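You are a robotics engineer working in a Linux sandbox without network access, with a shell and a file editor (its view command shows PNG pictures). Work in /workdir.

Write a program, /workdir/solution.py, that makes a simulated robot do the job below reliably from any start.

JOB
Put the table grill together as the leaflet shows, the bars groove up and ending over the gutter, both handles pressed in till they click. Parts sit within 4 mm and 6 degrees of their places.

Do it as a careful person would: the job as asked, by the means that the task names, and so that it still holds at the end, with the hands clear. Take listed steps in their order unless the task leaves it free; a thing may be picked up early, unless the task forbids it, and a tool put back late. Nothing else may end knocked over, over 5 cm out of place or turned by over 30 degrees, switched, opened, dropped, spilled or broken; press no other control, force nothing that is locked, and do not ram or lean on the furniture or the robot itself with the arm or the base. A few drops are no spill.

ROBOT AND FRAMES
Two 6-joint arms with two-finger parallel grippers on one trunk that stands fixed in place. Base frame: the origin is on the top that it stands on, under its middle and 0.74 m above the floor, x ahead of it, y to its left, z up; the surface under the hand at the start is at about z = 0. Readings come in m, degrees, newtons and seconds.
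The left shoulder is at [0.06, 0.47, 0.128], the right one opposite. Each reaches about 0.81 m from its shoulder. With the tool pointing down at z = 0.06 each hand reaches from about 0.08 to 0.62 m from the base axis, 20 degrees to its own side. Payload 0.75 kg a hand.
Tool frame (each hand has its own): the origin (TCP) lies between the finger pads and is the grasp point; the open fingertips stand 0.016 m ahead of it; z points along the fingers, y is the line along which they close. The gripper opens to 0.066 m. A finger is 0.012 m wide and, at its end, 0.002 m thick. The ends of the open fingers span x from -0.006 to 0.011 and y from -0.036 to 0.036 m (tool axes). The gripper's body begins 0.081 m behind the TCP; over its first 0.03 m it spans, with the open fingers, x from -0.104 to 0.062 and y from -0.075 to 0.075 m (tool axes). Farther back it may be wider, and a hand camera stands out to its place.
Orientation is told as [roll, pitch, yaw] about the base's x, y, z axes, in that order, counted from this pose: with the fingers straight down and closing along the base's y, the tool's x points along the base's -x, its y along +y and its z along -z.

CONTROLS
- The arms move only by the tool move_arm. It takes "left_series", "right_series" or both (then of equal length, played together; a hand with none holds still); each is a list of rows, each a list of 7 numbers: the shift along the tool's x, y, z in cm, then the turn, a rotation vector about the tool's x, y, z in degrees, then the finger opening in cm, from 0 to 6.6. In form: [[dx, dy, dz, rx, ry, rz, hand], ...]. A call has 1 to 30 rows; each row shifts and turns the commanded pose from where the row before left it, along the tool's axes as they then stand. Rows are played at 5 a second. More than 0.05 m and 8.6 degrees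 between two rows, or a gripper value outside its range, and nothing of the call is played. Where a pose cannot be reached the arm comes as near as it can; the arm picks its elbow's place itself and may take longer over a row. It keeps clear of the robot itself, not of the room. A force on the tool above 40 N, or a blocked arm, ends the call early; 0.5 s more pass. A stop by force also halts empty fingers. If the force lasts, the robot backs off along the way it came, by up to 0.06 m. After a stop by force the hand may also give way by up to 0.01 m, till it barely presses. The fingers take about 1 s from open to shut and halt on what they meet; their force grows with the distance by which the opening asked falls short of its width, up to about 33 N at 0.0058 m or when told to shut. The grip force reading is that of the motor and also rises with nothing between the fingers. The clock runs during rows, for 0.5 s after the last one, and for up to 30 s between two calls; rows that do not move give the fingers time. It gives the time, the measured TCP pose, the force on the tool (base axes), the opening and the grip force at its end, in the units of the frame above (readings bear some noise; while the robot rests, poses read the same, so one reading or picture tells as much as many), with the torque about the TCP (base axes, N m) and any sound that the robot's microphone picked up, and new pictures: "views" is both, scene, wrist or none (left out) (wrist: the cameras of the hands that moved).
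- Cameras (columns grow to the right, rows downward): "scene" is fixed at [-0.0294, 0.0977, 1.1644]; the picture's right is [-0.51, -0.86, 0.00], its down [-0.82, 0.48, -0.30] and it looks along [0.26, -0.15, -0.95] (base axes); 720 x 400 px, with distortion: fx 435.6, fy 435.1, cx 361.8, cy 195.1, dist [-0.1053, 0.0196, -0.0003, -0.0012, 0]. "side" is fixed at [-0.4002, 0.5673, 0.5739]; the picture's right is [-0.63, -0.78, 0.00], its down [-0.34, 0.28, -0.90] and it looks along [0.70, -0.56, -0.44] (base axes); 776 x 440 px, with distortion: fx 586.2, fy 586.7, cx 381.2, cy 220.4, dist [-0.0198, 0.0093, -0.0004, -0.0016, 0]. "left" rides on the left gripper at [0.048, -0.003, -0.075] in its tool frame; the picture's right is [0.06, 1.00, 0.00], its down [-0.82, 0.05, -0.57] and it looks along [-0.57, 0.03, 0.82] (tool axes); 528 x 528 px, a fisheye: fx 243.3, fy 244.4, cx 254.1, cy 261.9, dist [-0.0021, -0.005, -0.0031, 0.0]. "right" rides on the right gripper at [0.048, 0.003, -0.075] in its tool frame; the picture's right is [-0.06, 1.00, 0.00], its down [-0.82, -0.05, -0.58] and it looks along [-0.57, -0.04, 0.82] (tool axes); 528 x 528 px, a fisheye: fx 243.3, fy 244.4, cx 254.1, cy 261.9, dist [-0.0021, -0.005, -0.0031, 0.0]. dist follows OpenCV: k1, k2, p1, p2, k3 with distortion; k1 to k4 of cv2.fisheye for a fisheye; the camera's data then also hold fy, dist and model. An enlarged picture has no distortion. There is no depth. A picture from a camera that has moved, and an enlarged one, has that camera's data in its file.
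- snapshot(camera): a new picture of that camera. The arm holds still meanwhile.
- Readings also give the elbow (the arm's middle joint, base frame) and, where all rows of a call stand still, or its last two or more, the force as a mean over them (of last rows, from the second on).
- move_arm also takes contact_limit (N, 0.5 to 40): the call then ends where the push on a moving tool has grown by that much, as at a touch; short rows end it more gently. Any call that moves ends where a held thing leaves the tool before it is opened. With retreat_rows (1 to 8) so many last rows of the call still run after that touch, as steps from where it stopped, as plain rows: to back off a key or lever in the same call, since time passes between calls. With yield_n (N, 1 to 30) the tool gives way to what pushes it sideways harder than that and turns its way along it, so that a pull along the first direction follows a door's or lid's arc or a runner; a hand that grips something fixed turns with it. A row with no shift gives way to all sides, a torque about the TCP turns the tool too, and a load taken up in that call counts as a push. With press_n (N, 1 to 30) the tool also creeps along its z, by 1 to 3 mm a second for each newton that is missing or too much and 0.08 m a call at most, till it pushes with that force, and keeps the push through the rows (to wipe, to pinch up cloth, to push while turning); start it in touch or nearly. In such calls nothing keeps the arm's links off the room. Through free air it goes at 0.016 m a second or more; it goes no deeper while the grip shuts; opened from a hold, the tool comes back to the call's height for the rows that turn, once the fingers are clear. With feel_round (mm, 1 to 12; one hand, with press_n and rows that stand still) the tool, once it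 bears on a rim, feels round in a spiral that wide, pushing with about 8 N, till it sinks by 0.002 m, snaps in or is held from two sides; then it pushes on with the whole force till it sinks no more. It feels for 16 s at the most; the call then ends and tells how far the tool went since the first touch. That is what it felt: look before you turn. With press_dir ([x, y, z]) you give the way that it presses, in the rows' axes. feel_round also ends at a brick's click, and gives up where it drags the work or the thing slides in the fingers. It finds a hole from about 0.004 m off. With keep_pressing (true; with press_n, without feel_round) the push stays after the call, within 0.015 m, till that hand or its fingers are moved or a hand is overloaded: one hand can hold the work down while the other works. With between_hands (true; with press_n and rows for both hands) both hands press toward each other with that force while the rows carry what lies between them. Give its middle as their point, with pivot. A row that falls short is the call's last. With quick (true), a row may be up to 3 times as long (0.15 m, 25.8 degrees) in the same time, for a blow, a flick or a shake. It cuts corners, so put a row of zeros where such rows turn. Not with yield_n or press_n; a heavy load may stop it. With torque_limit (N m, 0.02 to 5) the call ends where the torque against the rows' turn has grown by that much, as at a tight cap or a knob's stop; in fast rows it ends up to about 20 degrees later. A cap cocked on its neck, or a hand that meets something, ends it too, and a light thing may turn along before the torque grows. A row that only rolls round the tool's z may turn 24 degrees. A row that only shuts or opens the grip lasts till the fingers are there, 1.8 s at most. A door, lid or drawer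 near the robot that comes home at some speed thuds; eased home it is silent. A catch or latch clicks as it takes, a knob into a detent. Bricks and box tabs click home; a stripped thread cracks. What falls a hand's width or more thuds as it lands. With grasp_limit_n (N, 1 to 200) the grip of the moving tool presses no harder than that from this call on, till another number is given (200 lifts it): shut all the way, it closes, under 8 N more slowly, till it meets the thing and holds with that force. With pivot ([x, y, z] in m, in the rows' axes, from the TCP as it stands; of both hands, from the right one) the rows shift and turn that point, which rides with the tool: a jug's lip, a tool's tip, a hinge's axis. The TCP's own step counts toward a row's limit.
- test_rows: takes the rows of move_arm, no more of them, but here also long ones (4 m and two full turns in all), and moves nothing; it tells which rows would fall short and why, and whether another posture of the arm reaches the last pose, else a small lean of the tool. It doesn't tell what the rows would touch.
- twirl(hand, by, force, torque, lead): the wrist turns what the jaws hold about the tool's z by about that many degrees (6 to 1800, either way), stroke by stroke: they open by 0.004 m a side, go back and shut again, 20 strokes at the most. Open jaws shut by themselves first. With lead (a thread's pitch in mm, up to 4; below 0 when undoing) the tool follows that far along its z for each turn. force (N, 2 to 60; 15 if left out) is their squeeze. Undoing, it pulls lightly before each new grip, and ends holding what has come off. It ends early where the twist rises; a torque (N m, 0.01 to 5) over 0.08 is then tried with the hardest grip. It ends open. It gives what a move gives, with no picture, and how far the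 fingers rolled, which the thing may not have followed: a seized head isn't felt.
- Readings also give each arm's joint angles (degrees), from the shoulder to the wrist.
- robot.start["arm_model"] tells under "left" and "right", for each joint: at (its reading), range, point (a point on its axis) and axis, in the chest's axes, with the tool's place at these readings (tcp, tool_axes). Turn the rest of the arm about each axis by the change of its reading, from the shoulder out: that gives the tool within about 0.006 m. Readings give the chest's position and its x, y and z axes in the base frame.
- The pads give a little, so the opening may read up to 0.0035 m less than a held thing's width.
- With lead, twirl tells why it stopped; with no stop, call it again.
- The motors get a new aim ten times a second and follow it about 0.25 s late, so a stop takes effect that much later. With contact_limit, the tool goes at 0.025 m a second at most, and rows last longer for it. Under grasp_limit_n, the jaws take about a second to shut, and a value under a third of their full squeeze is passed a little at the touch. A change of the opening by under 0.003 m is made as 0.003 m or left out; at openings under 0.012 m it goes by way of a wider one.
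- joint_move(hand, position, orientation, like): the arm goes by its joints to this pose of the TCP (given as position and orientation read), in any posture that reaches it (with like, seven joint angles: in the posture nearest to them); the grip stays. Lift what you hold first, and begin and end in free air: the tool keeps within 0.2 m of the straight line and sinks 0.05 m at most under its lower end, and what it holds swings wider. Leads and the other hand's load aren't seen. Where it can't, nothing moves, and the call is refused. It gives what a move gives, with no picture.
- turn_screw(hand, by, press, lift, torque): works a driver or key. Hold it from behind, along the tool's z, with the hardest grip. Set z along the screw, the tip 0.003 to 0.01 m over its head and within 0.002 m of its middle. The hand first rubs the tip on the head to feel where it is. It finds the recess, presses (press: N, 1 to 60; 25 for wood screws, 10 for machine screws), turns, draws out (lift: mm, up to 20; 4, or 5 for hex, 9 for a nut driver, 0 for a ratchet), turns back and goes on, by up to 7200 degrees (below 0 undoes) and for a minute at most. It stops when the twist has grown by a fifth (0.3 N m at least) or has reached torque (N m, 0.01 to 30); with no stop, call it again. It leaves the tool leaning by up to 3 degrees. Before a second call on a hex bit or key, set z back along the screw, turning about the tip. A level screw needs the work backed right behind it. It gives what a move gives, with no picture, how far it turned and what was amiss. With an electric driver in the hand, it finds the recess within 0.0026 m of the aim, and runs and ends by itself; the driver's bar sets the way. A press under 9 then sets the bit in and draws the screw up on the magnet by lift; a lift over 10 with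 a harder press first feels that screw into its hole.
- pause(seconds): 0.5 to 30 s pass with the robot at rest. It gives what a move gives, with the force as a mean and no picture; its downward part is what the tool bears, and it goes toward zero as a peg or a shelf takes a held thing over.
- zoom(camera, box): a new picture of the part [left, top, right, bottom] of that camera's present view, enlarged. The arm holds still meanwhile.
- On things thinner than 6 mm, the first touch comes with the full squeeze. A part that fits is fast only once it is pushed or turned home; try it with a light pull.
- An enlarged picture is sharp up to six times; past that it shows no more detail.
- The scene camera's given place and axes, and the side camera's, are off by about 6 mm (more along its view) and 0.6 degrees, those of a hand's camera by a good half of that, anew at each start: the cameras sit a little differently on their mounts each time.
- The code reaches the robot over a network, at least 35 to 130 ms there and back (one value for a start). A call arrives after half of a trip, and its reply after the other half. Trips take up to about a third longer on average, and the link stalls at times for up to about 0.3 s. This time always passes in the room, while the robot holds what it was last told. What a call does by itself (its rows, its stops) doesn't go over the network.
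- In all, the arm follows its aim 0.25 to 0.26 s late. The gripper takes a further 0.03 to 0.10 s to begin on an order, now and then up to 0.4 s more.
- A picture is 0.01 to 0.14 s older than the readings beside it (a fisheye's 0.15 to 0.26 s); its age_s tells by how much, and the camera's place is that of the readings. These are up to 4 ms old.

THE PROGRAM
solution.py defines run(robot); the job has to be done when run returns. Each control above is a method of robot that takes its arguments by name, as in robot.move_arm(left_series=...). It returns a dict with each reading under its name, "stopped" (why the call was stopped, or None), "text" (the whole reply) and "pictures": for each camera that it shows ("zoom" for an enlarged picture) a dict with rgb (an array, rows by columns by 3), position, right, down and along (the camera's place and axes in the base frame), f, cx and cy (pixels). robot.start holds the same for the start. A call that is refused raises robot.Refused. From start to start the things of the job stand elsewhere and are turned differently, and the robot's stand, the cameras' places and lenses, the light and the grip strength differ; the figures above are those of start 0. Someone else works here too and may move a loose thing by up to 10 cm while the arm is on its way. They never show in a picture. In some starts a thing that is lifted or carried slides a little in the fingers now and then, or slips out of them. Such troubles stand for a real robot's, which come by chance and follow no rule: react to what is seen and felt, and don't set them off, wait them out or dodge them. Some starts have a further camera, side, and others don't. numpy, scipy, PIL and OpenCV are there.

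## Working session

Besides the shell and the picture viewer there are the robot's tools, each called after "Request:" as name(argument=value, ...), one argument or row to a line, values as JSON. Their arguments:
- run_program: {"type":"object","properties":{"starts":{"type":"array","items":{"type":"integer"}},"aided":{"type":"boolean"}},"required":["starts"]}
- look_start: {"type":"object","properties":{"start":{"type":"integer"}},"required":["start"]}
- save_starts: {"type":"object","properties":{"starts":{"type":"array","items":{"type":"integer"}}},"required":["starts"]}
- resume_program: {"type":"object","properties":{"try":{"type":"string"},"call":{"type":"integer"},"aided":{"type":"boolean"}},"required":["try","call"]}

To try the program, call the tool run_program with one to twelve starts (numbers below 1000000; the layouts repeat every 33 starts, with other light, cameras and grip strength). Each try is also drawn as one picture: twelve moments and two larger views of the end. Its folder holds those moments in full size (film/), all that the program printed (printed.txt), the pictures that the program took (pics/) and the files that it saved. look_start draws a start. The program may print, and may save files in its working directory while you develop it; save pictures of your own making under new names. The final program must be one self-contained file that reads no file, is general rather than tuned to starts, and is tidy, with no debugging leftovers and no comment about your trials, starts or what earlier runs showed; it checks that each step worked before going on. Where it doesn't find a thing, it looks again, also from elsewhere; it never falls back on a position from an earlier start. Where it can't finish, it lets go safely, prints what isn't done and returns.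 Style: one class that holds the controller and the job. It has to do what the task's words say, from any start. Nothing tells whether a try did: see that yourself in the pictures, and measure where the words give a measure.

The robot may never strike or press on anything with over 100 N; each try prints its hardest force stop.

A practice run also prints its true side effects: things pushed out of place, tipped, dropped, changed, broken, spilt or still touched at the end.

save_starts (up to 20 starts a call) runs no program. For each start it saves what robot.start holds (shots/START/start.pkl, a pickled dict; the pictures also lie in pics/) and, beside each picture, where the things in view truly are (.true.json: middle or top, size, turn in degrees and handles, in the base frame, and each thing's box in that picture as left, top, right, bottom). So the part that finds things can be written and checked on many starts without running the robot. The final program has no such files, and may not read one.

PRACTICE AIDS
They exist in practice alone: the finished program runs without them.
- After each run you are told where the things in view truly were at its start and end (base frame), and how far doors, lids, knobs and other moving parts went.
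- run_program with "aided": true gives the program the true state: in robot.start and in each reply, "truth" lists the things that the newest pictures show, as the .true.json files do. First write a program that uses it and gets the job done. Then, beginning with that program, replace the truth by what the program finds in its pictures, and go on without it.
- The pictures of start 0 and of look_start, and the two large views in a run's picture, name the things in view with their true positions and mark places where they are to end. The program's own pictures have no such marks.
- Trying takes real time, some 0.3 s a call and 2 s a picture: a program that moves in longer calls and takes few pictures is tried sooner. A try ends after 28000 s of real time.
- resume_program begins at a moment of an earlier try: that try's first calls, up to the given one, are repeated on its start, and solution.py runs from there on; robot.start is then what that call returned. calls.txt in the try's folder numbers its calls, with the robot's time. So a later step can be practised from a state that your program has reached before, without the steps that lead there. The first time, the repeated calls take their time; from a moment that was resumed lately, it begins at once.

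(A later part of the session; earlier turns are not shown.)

View /tmp/sv4_a.png

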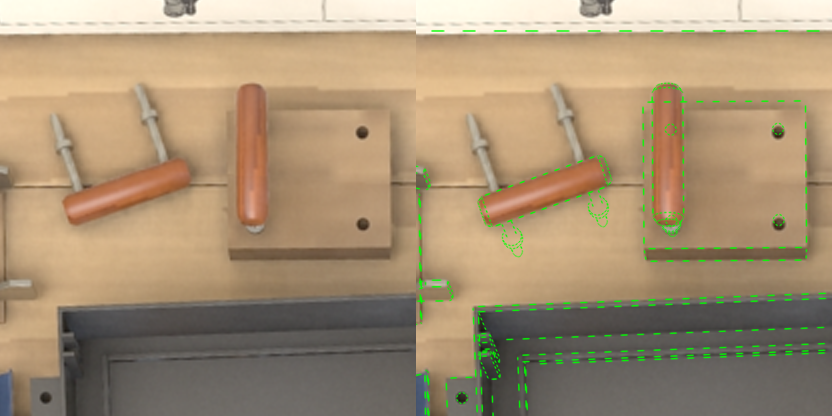

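Request:
run_program(
  starts=[2,3,5,7,13,15],
  aided=true,
)

```text
start 2: the program ran to its end; ended at 1147 s after 533 calls; force stops 0; side effects: none; picture: runs/030_start2/film.png
truly, at the start (base frame, m): grill firebox middle [0.267, 0.077, 0.051], turned -178.0 degrees; fire brick middle [0.383, -0.112, 0.01], turned 2.0 degrees; fire brick middle [0.307, -0.185, 0.01], turned 2.0 degrees; ember pan middle [0.179, -0.295, 0.01], turned -178.0 degrees; grease cup middle [0.48, 0.019, 0.017], turned -44.0 degrees; grease gutter middle [0.48, -0.297, 0.009], turned -176.0 degrees; notched rail middle [0.426, 0.392, 0.002], turned -90.0 degrees; notched rail middle [0.51, 0.4, 0.02], turned -90.0 degrees; grooved grill bar middle [0.259, 0.59, 0.009], turned -163.0 degrees; grooved grill bar middle [0.315, 0.457, 0.019], turned -90.0 degrees; grooved grill bar middle [0.315, 0.419, 0.019], turned -90.0 degrees; grooved grill bar middle [0.571, 0.363, 0.009], turned 15.0 degrees; grooved grill bar middle [0.315, 0.343, 0.019], turned -90.0 degrees; grooved grill bar middle [0.315, 0.305, 0.019], turned -90.0 degrees; wooden grill handle middle [0.525, 0.231, 0.007], turned 91.0 degrees; wooden grill handle middle [0.555, 0.021, 0.007], turned 177.0 degrees
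truly, at the end (base frame, m): grill firebox middle [0.267, 0.077, 0.051], turned -178.0 degrees; fire brick middle [0.267, 0.089, 0.042], turned 2.0 degrees; fire brick middle [0.268, 0.019, 0.042], turned 2.0 degrees; ember pan middle [0.267, 0.052, 0.062], turned 1.0 degrees; grease cup middle [0.169, 0.155, 0.039], turned 1.0 degrees; grease gutter middle [0.265, 0.153, 0.075], turned 2.0 degrees; notched rail middle [0.426, 0.392, 0.002], turned -90.0 degrees; notched rail middle [0.268, 0.0, 0.098], turned 2.0 degrees; grooved grill bar middle [0.259, 0.59, 0.009], turned -163.0 degrees; grooved grill bar middle [0.315, 0.457, 0.019], turned -90.0 degrees; grooved grill bar middle [0.315, 0.419, 0.019], turned -90.0 degrees; grooved grill bar middle [0.571, 0.363, 0.009], turned 15.0 degrees; grooved grill bar middle [0.315, 0.343, 0.019], turned -90.0 degrees; grooved grill bar middle [0.315, 0.305, 0.019], turned -90.0 degrees; wooden grill handle middle [0.525, 0.231, 0.007], turned 91.0 degrees; wooden grill handle middle [0.555, 0.021, 0.007], turned 177.0 degrees
['lower rail', 'bar 1', 'bar 2', 'bar 3', 'bar 4', 'bar 5', 'bar 6', 'handle 1', 'handle 2']

start 3: the program ran to its end; ended at 2627 s after 1728 calls; force stops 0; side effects: none; picture: runs/030_start3/film.png
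truly, at the start (base frame, m): grill firebox middle [0.2, 0.061, 0.051], turned -97.0 degrees; fire brick middle [0.299, -0.15, 0.01], turned 1.0 degrees; fire brick middle [0.317, -0.253, 0.01], turned 9.0 degrees; ember pan middle [0.313, -0.42, 0.01], turned 20.0 degrees; grease cup middle [0.589, -0.034, 0.017], turned 95.0 degrees; grease gutter middle [0.495, -0.168, 0.009], turned -108.0 degrees; notched rail middle [0.438, 0.342, 0.015], turned -89.0 degrees; notched rail middle [0.51, 0.35, 0.02], turned -90.0 degrees; grooved grill bar middle [0.315, 0.445, 0.019], turned -90.0 degrees; grooved grill bar middle [0.326, 0.569, 0.009], turned -89.0 degrees; grooved grill bar middle [0.315, 0.369, 0.019], turned -90.0 degrees; grooved grill bar middle [0.315, 0.331, 0.019], turned -90.0 degrees; grooved grill bar middle [0.315, 0.293, 0.019], turned -90.0 degrees; grooved grill bar middle [0.315, 0.255, 0.019], turned -90.0 degrees; wooden grill handle middle [0.384, 0.135, 0.007], turned -170.0 degrees; wooden grill handle middle [0.568, 0.202, 0.007], turned 167.0 degrees
truly, at the end (base frame, m): grill firebox middle [0.2, 0.062, 0.051], turned -97.0 degrees; fire brick middle [0.258, 0.055, 0.042], turned 83.0 degrees; fire brick middle [0.175, 0.066, 0.046], turned 83.0 degrees; ember pan middle [0.313, -0.42, 0.01], turned 20.0 degrees; grease cup middle [0.589, -0.034, 0.017], turned 95.0 degrees; grease gutter middle [0.495, -0.168, 0.009], turned -108.0 degrees; notched rail middle [0.438, 0.342, 0.015], turned -89.0 degrees; notched rail middle [0.51, 0.35, 0.02], turned -90.0 degrees; grooved grill bar middle [0.315, 0.445, 0.019], turned -90.0 degrees; grooved grill bar middle [0.326, 0.569, 0.009], turned -89.0 degrees; grooved grill bar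 middle [0.315, 0.369, 0.019], turned -90.0 degrees; grooved grill bar middle [0.315, 0.331, 0.019], turned -90.0 degrees; grooved grill bar middle [0.315, 0.293, 0.019], turned -90.0 degrees; grooved grill bar middle [0.315, 0.255, 0.019], turned -90.0 degrees; wooden grill handle middle [0.384, 0.135, 0.007], turned -170.0 degrees; wooden grill handle middle [0.568, 0.202, 0.007], turned 167.0 degrees
['brick 1', 'ember pan', 'grease cup', 'gutter', 'upper rail', 'lower rail', 'bar 1', 'bar 2', 'bar 3', 'bar 4', 'bar 5', 'bar 6', 'handle 1', 'handle 2']

start 5: the program ran to its end; ended at 1621 s after 857 calls; force stops 0; side effects: none; picture: runs/030_start5/film.png
truly, at the start (base frame, m): grill firebox middle [0.339, -0.1, 0.051], turned -95.0 degrees; fire brick middle [0.287, -0.298, 0.01], turned -3.0 degrees; fire brick middle [0.32, -0.382, 0.01], turned 0.0 degrees; ember pan middle [0.324, -0.518, 0.01], turned -19.0 degrees; grease cup middle [0.523, -0.453, 0.017], turned 19.0 degrees; grease gutter middle [0.533, -0.299, 0.009], turned -81.0 degrees; notched rail middle [0.46, 0.2, 0.02], turned -90.0 degrees; notched rail middle [0.51, 0.2, 0.02], turned -90.0 degrees; grooved grill bar middle [0.315, 0.295, 0.019], turned -90.0 degrees; grooved grill bar middle [0.262, 0.39, 0.009], turned 85.0 degrees; grooved grill bar middle [0.315, 0.219, 0.019], turned -90.0 degrees; grooved grill bar middle [0.315, 0.181, 0.019], turned -90.0 degrees; grooved grill bar middle [0.315, 0.143, 0.019], turned -90.0 degrees; grooved grill bar middle [0.655, 0.25, 0.009], turned 23.0 degrees; wooden grill handle middle [0.552, -0.004, 0.007], turned -175.0 degrees; wooden grill handle middle [0.567, -0.202, 0.007], turned -91.0 degrees
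truly, at the end (base frame, m): grill firebox middle [0.339, -0.099, 0.051], turned -95.0 degrees; fire brick middle [0.397, -0.105, 0.042], turned -95.0 degrees; fire brick middle [0.327, -0.097, 0.042], turned 85.0 degrees; ember pan middle [0.362, -0.102, 0.062], turned -94.0 degrees; grease cup middle [0.251, -0.189, 0.039], turned 14.0 degrees; grease gutter middle [0.264, -0.092, 0.075], turned -95.0 degrees; notched rail middle [0.307, -0.096, 0.093], turned -95.0 degrees; notched rail middle [0.417, -0.106, 0.098], turned -95.0 degrees; grooved grill bar middle [0.359, -0.005, 0.108], turned 85.0 degrees; grooved grill bar middle [0.357, -0.043, 0.108], turned -95.0 degrees; grooved grill bar middle [0.346, -0.195, 0.108], turned -95.0 degrees; grooved grill bar middle [0.348, -0.157, 0.108], turned 85.0 degrees; grooved grill bar middle [0.351, -0.119, 0.108], turned -95.0 degrees; grooved grill bar middle [0.354, -0.081, 0.108], turned -95.0 degrees; wooden grill handle middle [0.351, -0.235, 0.104], turned 85.0 degrees; wooden grill handle middle [0.372, 0.032, 0.104], turned 85.0 degrees
[]

start 7: the program ran to its end; ended at 1559 s after 804 calls; force stops 0; side effects: none; picture: runs/030_start7/film.png
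truly, at the start (base frame, m): grill firebox middle [0.233, 0.093, 0.051], turned -16.0 degrees; fire brick middle [0.321, -0.091, 0.01], turned 0.0 degrees; fire brick middle [0.24, -0.193, 0.01], turned 10.0 degrees; ember pan middle [0.291, -0.379, 0.01], turned -165.0 degrees; grease cup middle [0.469, -0.064, 0.017], turned 74.0 degrees; grease gutter middle [0.502, -0.216, 0.009], turned -64.0 degrees; notched rail middle [0.46, 0.4, 0.02], turned -90.0 degrees; notched rail middle [0.51, 0.4, 0.02], turned -90.0 degrees; grooved grill bar middle [0.388, 0.618, 0.009], turned -56.0 degrees; grooved grill bar middle [0.315, 0.457, 0.019], turned -90.0 degrees; grooved grill bar middle [0.315, 0.419, 0.019], turned -90.0 degrees; grooved grill bar middle [0.315, 0.381, 0.019], turned -90.0 degrees; grooved grill bar middle [0.315, 0.343, 0.019], turned -90.0 degrees; grooved grill bar middle [0.569, 0.35, 0.009], turned 5.0 degrees; wooden grill handle middle [0.565, -0.011, 0.007], turned 12.0 degrees; wooden grill handle middle [0.459, 0.226, 0.007], turned 170.0 degrees
truly, at the end (base frame, m): grill firebox middle [0.233, 0.093, 0.051], turned -16.0 degrees; fire brick middle [0.25, 0.148, 0.042], turned -16.0 degrees; fire brick middle [0.229, 0.081, 0.042], turned 164.0 degrees; ember pan middle [0.24, 0.116, 0.062], turned 164.0 degrees; grease cup middle [0.302, -0.011, 0.039], turned 177.0 degrees; grease gutter middle [0.211, 0.019, 0.075], turned 164.0 degrees; notched rail middle [0.223, 0.062, 0.093], turned 164.0 degrees; notched rail middle [0.255, 0.167, 0.098], turned 164.0 degrees; grooved grill bar middle [0.182, 0.121, 0.108], turned -17.0 degrees; grooved grill bar middle [0.218, 0.111, 0.108], turned 163.0 degrees; grooved grill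 bar middle [0.255, 0.102, 0.108], turned 163.0 degrees; grooved grill bar middle [0.328, 0.079, 0.108], turned 163.0 degrees; grooved grill bar middle [0.291, 0.09, 0.108], turned -17.0 degrees; grooved grill bar middle [0.145, 0.132, 0.108], turned -17.0 degrees; wooden grill handle middle [0.11, 0.152, 0.104], turned 164.0 degrees; wooden grill handle middle [0.368, 0.077, 0.104], turned 164.0 degrees
[]

start 13: the program ran to its end; ended at 1236 s after 678 calls; force stops 0; side effects: none; picture: runs/030_start13/film.png
truly, at the start (base frame, m): grill firebox middle [0.244, 0.003, 0.051], turned -96.0 degrees; fire brick middle [0.228, -0.205, 0.01], turned -3.0 degrees; fire brick middle [0.261, -0.286, 0.01], turned 5.0 degrees; ember pan middle [0.287, -0.431, 0.01], turned -178.0 degrees; grease cup middle [0.401, -0.319, 0.017], turned 175.0 degrees; grease gutter middle [0.476, -0.277, 0.009], turned -98.0 degrees; notched rail middle [0.41, 0.3, 0.02], turned -90.0 degrees; notched rail middle [0.486, 0.3, 0.015], turned -93.0 degrees; grooved grill bar middle [0.265, 0.395, 0.019], turned -90.0 degrees; grooved grill bar middle [0.265, 0.357, 0.019], turned -90.0 degrees; grooved grill bar middle [0.368, 0.5, 0.009], turned 87.0 degrees; grooved grill bar middle [0.265, 0.281, 0.019], turned -90.0 degrees; grooved grill bar middle [0.265, 0.243, 0.019], turned -90.0 degrees; grooved grill bar middle [0.536, 0.239, 0.007], turned 0.0 degrees; wooden grill handle middle [0.435, 0.055, 0.02], turned -29.0 degrees; wooden grill handle middle [0.527, -0.102, 0.007], turned 178.0 degrees
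truly, at the end (base frame, m): grill firebox middle [0.244, 0.003, 0.051], turned -96.0 degrees; fire brick middle [0.302, -0.004, 0.042], turned -96.0 degrees; fire brick middle [0.232, 0.004, 0.042], turned 84.0 degrees; ember pan middle [0.268, 0.0, 0.062], turned -96.0 degrees; grease cup middle [0.153, -0.083, 0.039], turned 15.0 degrees; grease gutter middle [0.168, 0.011, 0.075], turned 83.0 degrees; notched rail middle [0.212, 0.006, 0.093], turned 84.0 degrees; notched rail middle [0.321, -0.005, 0.098], turned -96.0 degrees; grooved grill bar middle [0.252, -0.056, 0.108], turned 84.0 degrees; grooved grill bar middle [0.257, -0.018, 0.108], turned 84.0 degrees; grooved grill bar middle [0.269, 0.095, 0.108], turned 84.0 degrees; grooved grill bar middle [0.26, 0.02, 0.108], turned -96.0 degrees; grooved grill bar middle [0.265, 0.058, 0.108], turned -96.0 degrees; grooved grill bar middle [0.248, -0.093, 0.108], turned 84.0 degrees; wooden grill handle middle [0.281, 0.134, 0.104], turned -96.0 degrees; wooden grill handle middle [0.252, -0.133, 0.104], turned -96.0 degrees
[]

start 15: the program ran to its end; ended at 1395 s after 725 calls; force stops 0; side effects: none; picture: runs/030_start15/film.png
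truly, at the start (base frame, m): grill firebox middle [0.325, -0.043, 0.051], turned -86.0 degrees; fire brick middle [0.241, -0.252, 0.01], turned -173.0 degrees; fire brick middle [0.26, -0.338, 0.01], turned 3.0 degrees; ember pan middle [0.289, -0.509, 0.01], turned -49.0 degrees; grease cup middle [0.43, -0.319, 0.017], turned 147.0 degrees; grease gutter middle [0.522, -0.285, 0.009], turned -90.0 degrees; notched rail middle [0.46, 0.25, 0.02], turned -90.0 degrees; notched rail middle [0.532, 0.237, 0.015], turned -90.0 degrees; grooved grill bar middle [0.315, 0.345, 0.019], turned -90.0 degrees; grooved grill bar middle [0.315, 0.307, 0.019], turned -90.0 degrees; grooved grill bar middle [0.315, 0.269, 0.019], turned -90.0 degrees; grooved grill bar middle [0.315, 0.231, 0.019], turned -90.0 degrees; grooved grill bar middle [0.247, 0.412, 0.009], turned -81.0 degrees; grooved grill bar middle [0.315, 0.155, 0.019], turned -90.0 degrees; wooden grill handle middle [0.628, -0.336, 0.007], turned 86.0 degrees; wooden grill handle middle [0.51, -0.119, 0.036], turned 138.0 degrees
truly, at the end (base frame, m): grill firebox middle [0.325, -0.043, 0.051], turned -86.0 degrees; fire brick middle [0.313, -0.043, 0.042], turned 94.0 degrees; fire brick middle [0.383, -0.039, 0.042], turned -86.0 degrees; ember pan middle [0.347, -0.039, 0.062], turned -86.0 degrees; grease cup middle [0.25, -0.143, 0.039], turned 0.0 degrees; grease gutter middle [0.248, -0.047, 0.075], turned 94.0 degrees; notched rail middle [0.402, -0.037, 0.098], turned -86.0 degrees; notched rail middle [0.293, -0.044, 0.093], turned 94.0 degrees; grooved grill bar middle [0.334, 0.015, 0.108], turned 94.0 degrees; grooved grill bar middle [0.339, -0.022, 0.108], turned 94.0 degrees; grooved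 grill bar middle [0.342, -0.06, 0.108], turned -86.0 degrees; grooved grill bar middle [0.342, -0.098, 0.108], turned 94.0 degrees; grooved grill bar middle [0.334, 0.053, 0.108], turned 94.0 degrees; grooved grill bar middle [0.347, -0.136, 0.108], turned 94.0 degrees; wooden grill handle middle [0.357, -0.175, 0.104], turned -86.0 degrees; wooden grill handle middle [0.339, 0.093, 0.104], turned 94.0 degrees
[]
```

```bash
cd /workdir
head -30 /tmp/load.txt | paste - - | cut -c1-30; python3 tools/sumrun.py 030_start5 030_start7 030_start13 030_start15
```

```text
02:31:58	0.94 1.41 1.05 2/131 
02:33:58	2.08 1.56 1.14 2/158 
02:35:58	0.67 1.19 1.05 2/159 
02:37:58	0.27 0.86 0.95 1/158 
02:39:58	0.18 0.65 0.86 2/159 
02:41:58	0.43 0.62 0.82 3/160 
02:43:58	0.55 0.59 0.79 2/158 
02:45:58	0.33 0.49 0.72 2/157 
02:47:58	0.38 0.46 0.69 2/157 
02:49:58	0.16 0.34 0.61 2/158 
02:51:58	0.14 0.26 0.55 2/157 
02:53:58	0.23 0.26 0.51 1/157 
02:55:58	0.31 0.28 0.49 1/159 
02:57:58	0.39 0.30 0.46 1/159 
02:59:58	0.29 0.32 0.45 3/158 
== 030_start13
 calibrate[52] STOCK t=116
 brick 1[82] (han:0.55 bar:0.48 n=20) R2 s0  [ 0.3 -0.1 -0.4] [-0.1 -0. -0.1] t=164
 brick 2[124] R3 s2 s-1  [ 0.3 0.3 -0.6] [ 1.1 0.1 -0.3] t=231
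 ember pan[162] R0 s-0  [0.8 1.2 0.2] [ 0.4 0.2 -0.1] t=298
 grease cup[209] R2 s5 s5 s0  [-0.4 0.2 -0.1] [ 0.5 -0.4 -0.1] t=374
 gutter[251] R0 s3 s-1  [-0.1 0. -0.1] [-0.6 0.5 -0.7] t=450
 upper rail[282] L1 s-0  [-1.1 -0.3 0.2] [-0.3 -0.1 -0. ] t=505
 lower rail[316] L0 s1  [-0. -1.1 0.1] [-1.3 0. -0. ] t=567
 bar 1[353] L0 s2  [-0.4 0.6 0.3] [0. 0.3 0.4] t=628
 bar 2[385] L3 s2  [-0. -0.1 2.3] [-0.2 1.1 0.2] t=680
 bar 3[418] L2 s1  [-0.2 -0.7 1.4] [-0.1 0.9 0.3] t=732
 bar 4[455] L4 s1  [-0.4 0.7 0.5] [-0.2 1. 0.2] t=796
 bar 5[488] L2 s1  [-0.6 0.3 0.4] [0.1 1.6 0.4] t=858
 bar 6[541] L17 HO s1  [-0.1 0.4 0.1] [-0.4 0.9 0.3] t=969
 handle 1[584] L2 s0  [-0.6 -0.3 1.6] [0.2 0.6 0.1] t=1047
 handle 2[656] PRESS s-0 <heard: snap> R12 HO s0  [-0.1 0.3 0.7] [-0.2 -0.3 0.2] t=1178
 END sim 1[678] PRESS s1 <heard: snap> sim 1236 real 1891
== 030_start15
 calibrate[54] STOCK t=125
 brick 1[84] (han:0.54 bar:0.43 n=20) R2 s-0  [-0. 0.4 0.2] [-0.4 -0. 0.1] t=176
 brick 2[116] R2 s0  [ 0.3 -0.3 -0.1] [-0.6 -0.4 -0.2] t=237
 ember pan[155] R0 s-0  [-1.8 -1.3 0.7] [ 0.1 0. -0.2] t=317
 grease cup[194] R2 s0  [-0.4 -0.5 1.3] [-0. 0.3 0. ] t=389
 gutter[229] R0 s2  [ 0.2 -0.7 -1. ] [-0.2 0.2 0. ] t=455
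 upper rail[262] L1 s0  [ 0.6 -0.4 0.4] [-0.2 0.1 0. ] t=515
 lower rail[298] L1 s1  [0.4 0.4 1.3] [0.2 0.2 0.2] t=578
 bar 1[341] L1 
     !![320] the bar has shifted in the fingers  install s1  [0.2 0.6 0.4] [0. 1.6 0.1] t=661
 bar 2[373] L4 s1  [-0.1 -1.7 1.3] [-0. 0.6 0.1] t=720
 bar 3[409] L4 s1  [-0.4 0.9 0.6] [0. 1.1 0.2] t=784
 bar 4[468] L8 
     !![430] out of reach  install glide HO s0  [0.1 1.5 0.5] [-0. 0.2 -0.1] t=912
 bar 5[547] L15 HO s4 s4 s4 s3 s0  [ 0.2 -1.3 0.7] [-0. -0.1 0. ] t=1052
 bar 6[608] L12 HO s0  [-0.2 1.8 0.4] [ 0. 0.4 -0.4] t=1178
 handle 1[648] R2 s0  [-0.2 0.1 1. ] [-0. 0.3 -0.1] t=1242
 handle 2[707] PRESS s0 <heard: snap> R4 s1  [1.1 0.3 1.4] [ 0.4 -0.3 0.5] t=1344
 END sim 1[725] PRESS s-0 <heard: snap> sim 1395 real 2079
== 030_start5
 calibrate[51] STOCK t=112
 brick 1[81] (han:0.54 han:0.53 bar:0.47 n=20) R2 s-0  [-1.4 0.8 -0.1] [-1. 0.1 -0. ] t=158
 brick 2[116] R6 s-0  [ 0.8 0.5 -0.8] [ 0.2 0.4 -0.3] t=221
 ember pan[153] R0 s-0  [0.6 0.2 0.3] [ 0.3 -0.3 0.3] t=294
 grease cup[191] R2 s0  [-0.1 1.1 -0.3] [ 0.1 -0.9 -0.6] t=366
 gutter[309] R9 
     !![208] the fingers did not close on the gutter as they should  close_on R12 
     !![227] the fingers did not close on the gutter as they should  close_on R9 
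     !![241] the fingers did not close on the gutter as they should  close_on STOCK 
     strays 4s [('1.70'  ([ 366.1 -142.9 88.1])) ('1.61'  ([ 366.6 -143.7 76.4])) ('1.38'  ([ 382.5 -121. 87.5])) ('1.34'  ([ 355.5 -162.9 72.1]))] truth [( ([ 363. -143. 91.]) 15)] (han:0.54 bar:0.47 gut:1.70! n=20) R0 s8 s-0  [-0.6 0.9 -0.6] [-0.7 0.2 -0.2] t=584
 upper rail[342] L2 s0  [-0.3 1. 0.4] [0.5 0. 0.2] t=644
 lower rail[375] L1 s0  [-0.7 0.6 0.1] [ 0.9 -0. -0. ] t=701
 bar 1[411] L0 s-0  [ 0.2 0.1 -0. ] [ 0.1 1.7 -0. ] t=769
 bar 2[450] L4 s0  [-0.2 0.3 0.1] [-0.3 1.9 -0.3] t=836
 bar 3[526] L6 HO s2 s2 s2 s2 s0  [ 0. -1.3 0.7] [ 0. 0.8 -0.4] t=964
 bar 4[583] L16 HO s0  [ 0.1 -0. 0. ] [-0. -0.4 -1. ] t=1082
 bar 5[637] L16 HO s0  [-0.6 -0.1 0.1] [-0.2 0.9 -0.9] t=1196
 bar 6[694] L13 HO s0  [-0.8 0.6 -0.2] [-0.1 -0.2 -0.7] t=1314
 handle 1[760] R11 HO s1  [-0.3 -0.3 1.7] [-0.1 -1.1 0.5] t=1428
 handle 2[833] PRESS s0 <heard: snap> L13 HO s1  [-0.3 0.2 1.5] [ 0.4 0.7 -0. ] t=1562
 END sim 1[857] PRESS s0 <heard: snap> sim 1621 real 2391
== 030_start7
 calibrate[50] STOCK t=114
 brick 1[148] (han:0.54 bar:0.44 n=20) R13 
     !![62] the hand is held back -3.7  1.1 15.3  0.2 -0.2  0.  lag -0.8  2.3  0.8 -0.3 -0.2  0.1 F -9.3 -8.9 23.6 q  59.   24.3  94.5 -10.1   R13 HO HO HO s0  [-0.7 0.2 -0.7] [-1. -0.5 0.1] t=320
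 brick 2[263] R13 
     !![156] the brick has gone  reach_for STOCK (han:0.60! bri:0.78! bar:0.45 n=20) R13 HO HO HO s0  [ 0.7 -0.2 -0.7] [0.8 0.3 0. ] t=567
 ember pan[318] R10 HO s-1  [1.4 1. 0.8] [0.6 0.3 0.2] t=691
 grease cup[356] R2 s-0  [-0.5 1.4 -0.3] [ 1.6 0.8 -0.4] t=755
 gutter[391] R0 s-0  [-0.1 -0.4 -0.9] [-0.5 0.1 0.1] t=814
 upper rail[427] L0 s1  [0.8 0.6 0.7] [1.6 0.3 0.3] t=880
 lower rail[462] L0 s0  [-1.2 0.2 0.3] [ 1.2 0.2 -0. ] t=941
 bar 1[496] L0 s1  [-0.5 -1. 0. ] [-0.1 0.4 -0.9] t=998
 bar 2[530] L2 s0  [-0.7 -1.1 0.6] [ 0.1 0.3 -0.8] t=1057
 bar 3[568] L3 s1  [-0.5 -1.4 0.2] [ 0.1 0.4 -0.7] t=1120
 bar 4[604] L2 s1  [-0.4 0.2 0.7] [ 0.1 0.9 -0.6] t=1184
 bar 5[638] L2 s1  [-0.3 -0.3 0.7] [ 0.1 0.7 -0.6] t=1242
 bar 6[673] L2 s1  [-0.1 -1.1 0.7] [ 0.2 0.6 -0.4] t=1303
 handle 1[717] L5 s0  [ 0.3 -0.3 1.5] [0.2 0.2 0.1] t=1383
 handle 2[785] PRESS s-0 <heard: snap> L12 HO s0  [-0.3 0.1 0.7] [ 0.1 -0.2 0.4] t=1514
 END sim 1[804] PRESS s0 <heard: snap> sim 1559 real 2279
```

```bash
cd /workdir && python3 tools/sumrun.py 030_start2 | cut -c1-260 | head -30; python3 tools/sumrun.py 030_start3 | cut -c1-260 | head -24
```

```text
== 030_start2
 calibrate[49] STOCK t=109
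 brick 1[81] (rai:0.54 bar:0.40 n=20) R5 s-0  [-1.5 0.3 -0.8] [0.1 0. 0.2] t=158
 brick 2[225] 
     !![88] the brick is not where it was seen  inspect STOCK (han:0.55! bri:0.78! bar:0.39 n=20) R7 < (right hand): the held thing left the tool> 
     !![122] the brick has slipped out of the fingers  pick glide _2    STOCK (han:0.55 han:0.55! bri:0.77! bar:0.43 n=20) R21 HO HO HO s-0  [ 0.4 -0.7 -0.7] [-0.5 0.1 -0. ] t=486
 ember pan[295] R0 < (right hand): the held thing left the tool> 
     !![238] the pan has slipped out of the fingers  pick glide _2    STOCK (pan:0.82! han:0.54 han:0.54! bar:0.40 n=20) R0 s-0  [0.5 1.5 0.3] [ 0.3 -0. -0.4] t=631
 grease cup[336] L2 s0  [-0.3 0.4 0.7] [ 0.2 -0. -0. ] t=712
 gutter[385] R12 HO s-0  [-0.4 1.1 -0.6] [ 0.8 -0.2 0.1] t=824
 upper rail[419] L0 s0  [ 1.6 -0. 0.3] [ 0.3 0.1 -0.1] t=896
 END sim 1[533] Linf 
     !![425] no hand gets at the rail  pick Linf 
     !![429] no hand gets at the rail  pick Linf 
     !![434] no hand gets at the rail  pick STOCK (han:0.54 han:0.54! bar:0.39 n=20) Linf 
     !![459] no hand gets at the rail  pick Linf 
     !![463] no hand gets at the rail  pick Linf 
     !![468] no hand gets at the rail  pick STOCK (han:0.54 han:0.54! bar:0.39 n=20) Linf 
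     !![492] no hand gets at the rail  pick Linf 
     !![496] no hand gets at the rail  pick Linf 
     !![500] no hand gets at the rail  pick STOCK (han:0.54! han:0.54 bar:0.39 n=20) Linf 
     !![524] no hand gets at the rail  pick Linf 
     !![528] no hand gets at the rail  pick Linf 
     !![532] no hand gets at the rail  pick sim 1147 real 1633
== 030_start3
 calibrate[52] STOCK t=109
 calibrate[190] (han:0.54 han:0.53 bar:0.36 n=20) R3 s0 
     !![83] the brick does not sit right  verify Linf 
     !![91] no hand gets at the brick  pick R7 s18 s17 s17 s17 s17 
     !![148] the hand is held back -3.   2.1 11.7  1.1  0.1 -0.1 lag -0.5  1.5  0.4 -0.5 -0.1 -0.6 F -3.7 -6.1 25.  q  72.2  45.8  48.5  12.8   PD s-0 STOCK t=352
 calibrate[708] (han:0.53 bri:0.68! bri:0.58! bar:0.35 n=20) R3 PD R3 s-1 R3 s18 s18 s17 s17 s17 s17 s18 s18 s18 s18 s17 s17 s17 s17 s17 s17 s16 s16 s16 s16 
     !![359] the brick does not go down  install HO s18 s18 s18 s18 s18 s18 s18 s17 s17 s17 s18 s18 s18 s18 s17 s18 s18 s18 s17 s18 
     !![513] the brick does not go down  install HO s18 s18 s18 s18 s18 s18 s17 s17 s18 s18 s17 s16 s15 s14 s15 s18 s18 s18 s17 s18 
     !![665] the brick does not go down  install PD s-1 STOCK t=1130
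 calibrate[1216] (han:0.55! han:0.55 bri:0.73! bri:0.59! bar:0.35 n=20) R3 s17 s17 s17 s17 s17 s18 s17 s17 s18 s17 s17 s17 s16 s16 s16 s18 s17 s17 s17 s17 
     !![851] the brick does not go down  install PD R3 s-2 R3 HO s15 s15 s15 s15 s15 s15 s15 s15 s16 s16 s18 s19 s18 s19 s19 s19 s18 s19 s19 s18 
     !![1019] the brick does not go down  install HO s18 s17 s17 s17 s17 s17 s17 s16 s16 s16 s17 s17 s17 s17 s17 s17 s17 s17 s16 s16 
     !![1172] the brick does not go down  install PD s-0 STOCK t=1878
 calibrate[1696] (han:0.55! han:0.55 bri:0.74! bri:0.58! bar:0.31 n=20) R7 HO s18 s18 s18 s18 s18 s18 s18 s18 s18 s18 s18 s18 s18 s17 s18 s18 s18 s17 s18 s18 
     !![1368] the brick does not go down  install s17 s16 s16 s16 s16 s17 s17 s17 s16 s16 s18 s18 s17 s18 s18 s18 s18 s18 s18 s18 
     !![1500] the brick does not go down  install HO s18 s17 s17 s17 s17 s17 s17 s17 s17 s17 s18 s16 s16 s16 s16 s17 s16 s16 s16 s16 
     !![1652] the brick does not go down  install PD s0 STOCK t=2568
 brick 2[1725] (han:0.54 han:0.53! bri:0.69! bri:0.58! bar:0.31 n=20) R3 s-1  [-0.4 0.3 -0.5] [ 0.4 0.1 -0.4] t=2615
 END sim 2[1728]  sim 2627 real 3892
```

```bash
cd /workdir; wc -l src/*.py; ls runs | tail -20
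```

```text
   330 src/a_geom.py
    81 src/b_parts.py
   173 src/c_arm.py
   334 src/d_find.py
   102 src/e_steps.py
   906 src/f_job.py
  1926 total
017_start0
018_start0
019_start0
020_start0
021_start0
022_start0
023_start0
024_start0
025_start0
026_start0
027_start0
028_start0
029_start1
029_start2
030_start13
030_start15
030_start2
030_start3
030_start5
030_start7
```

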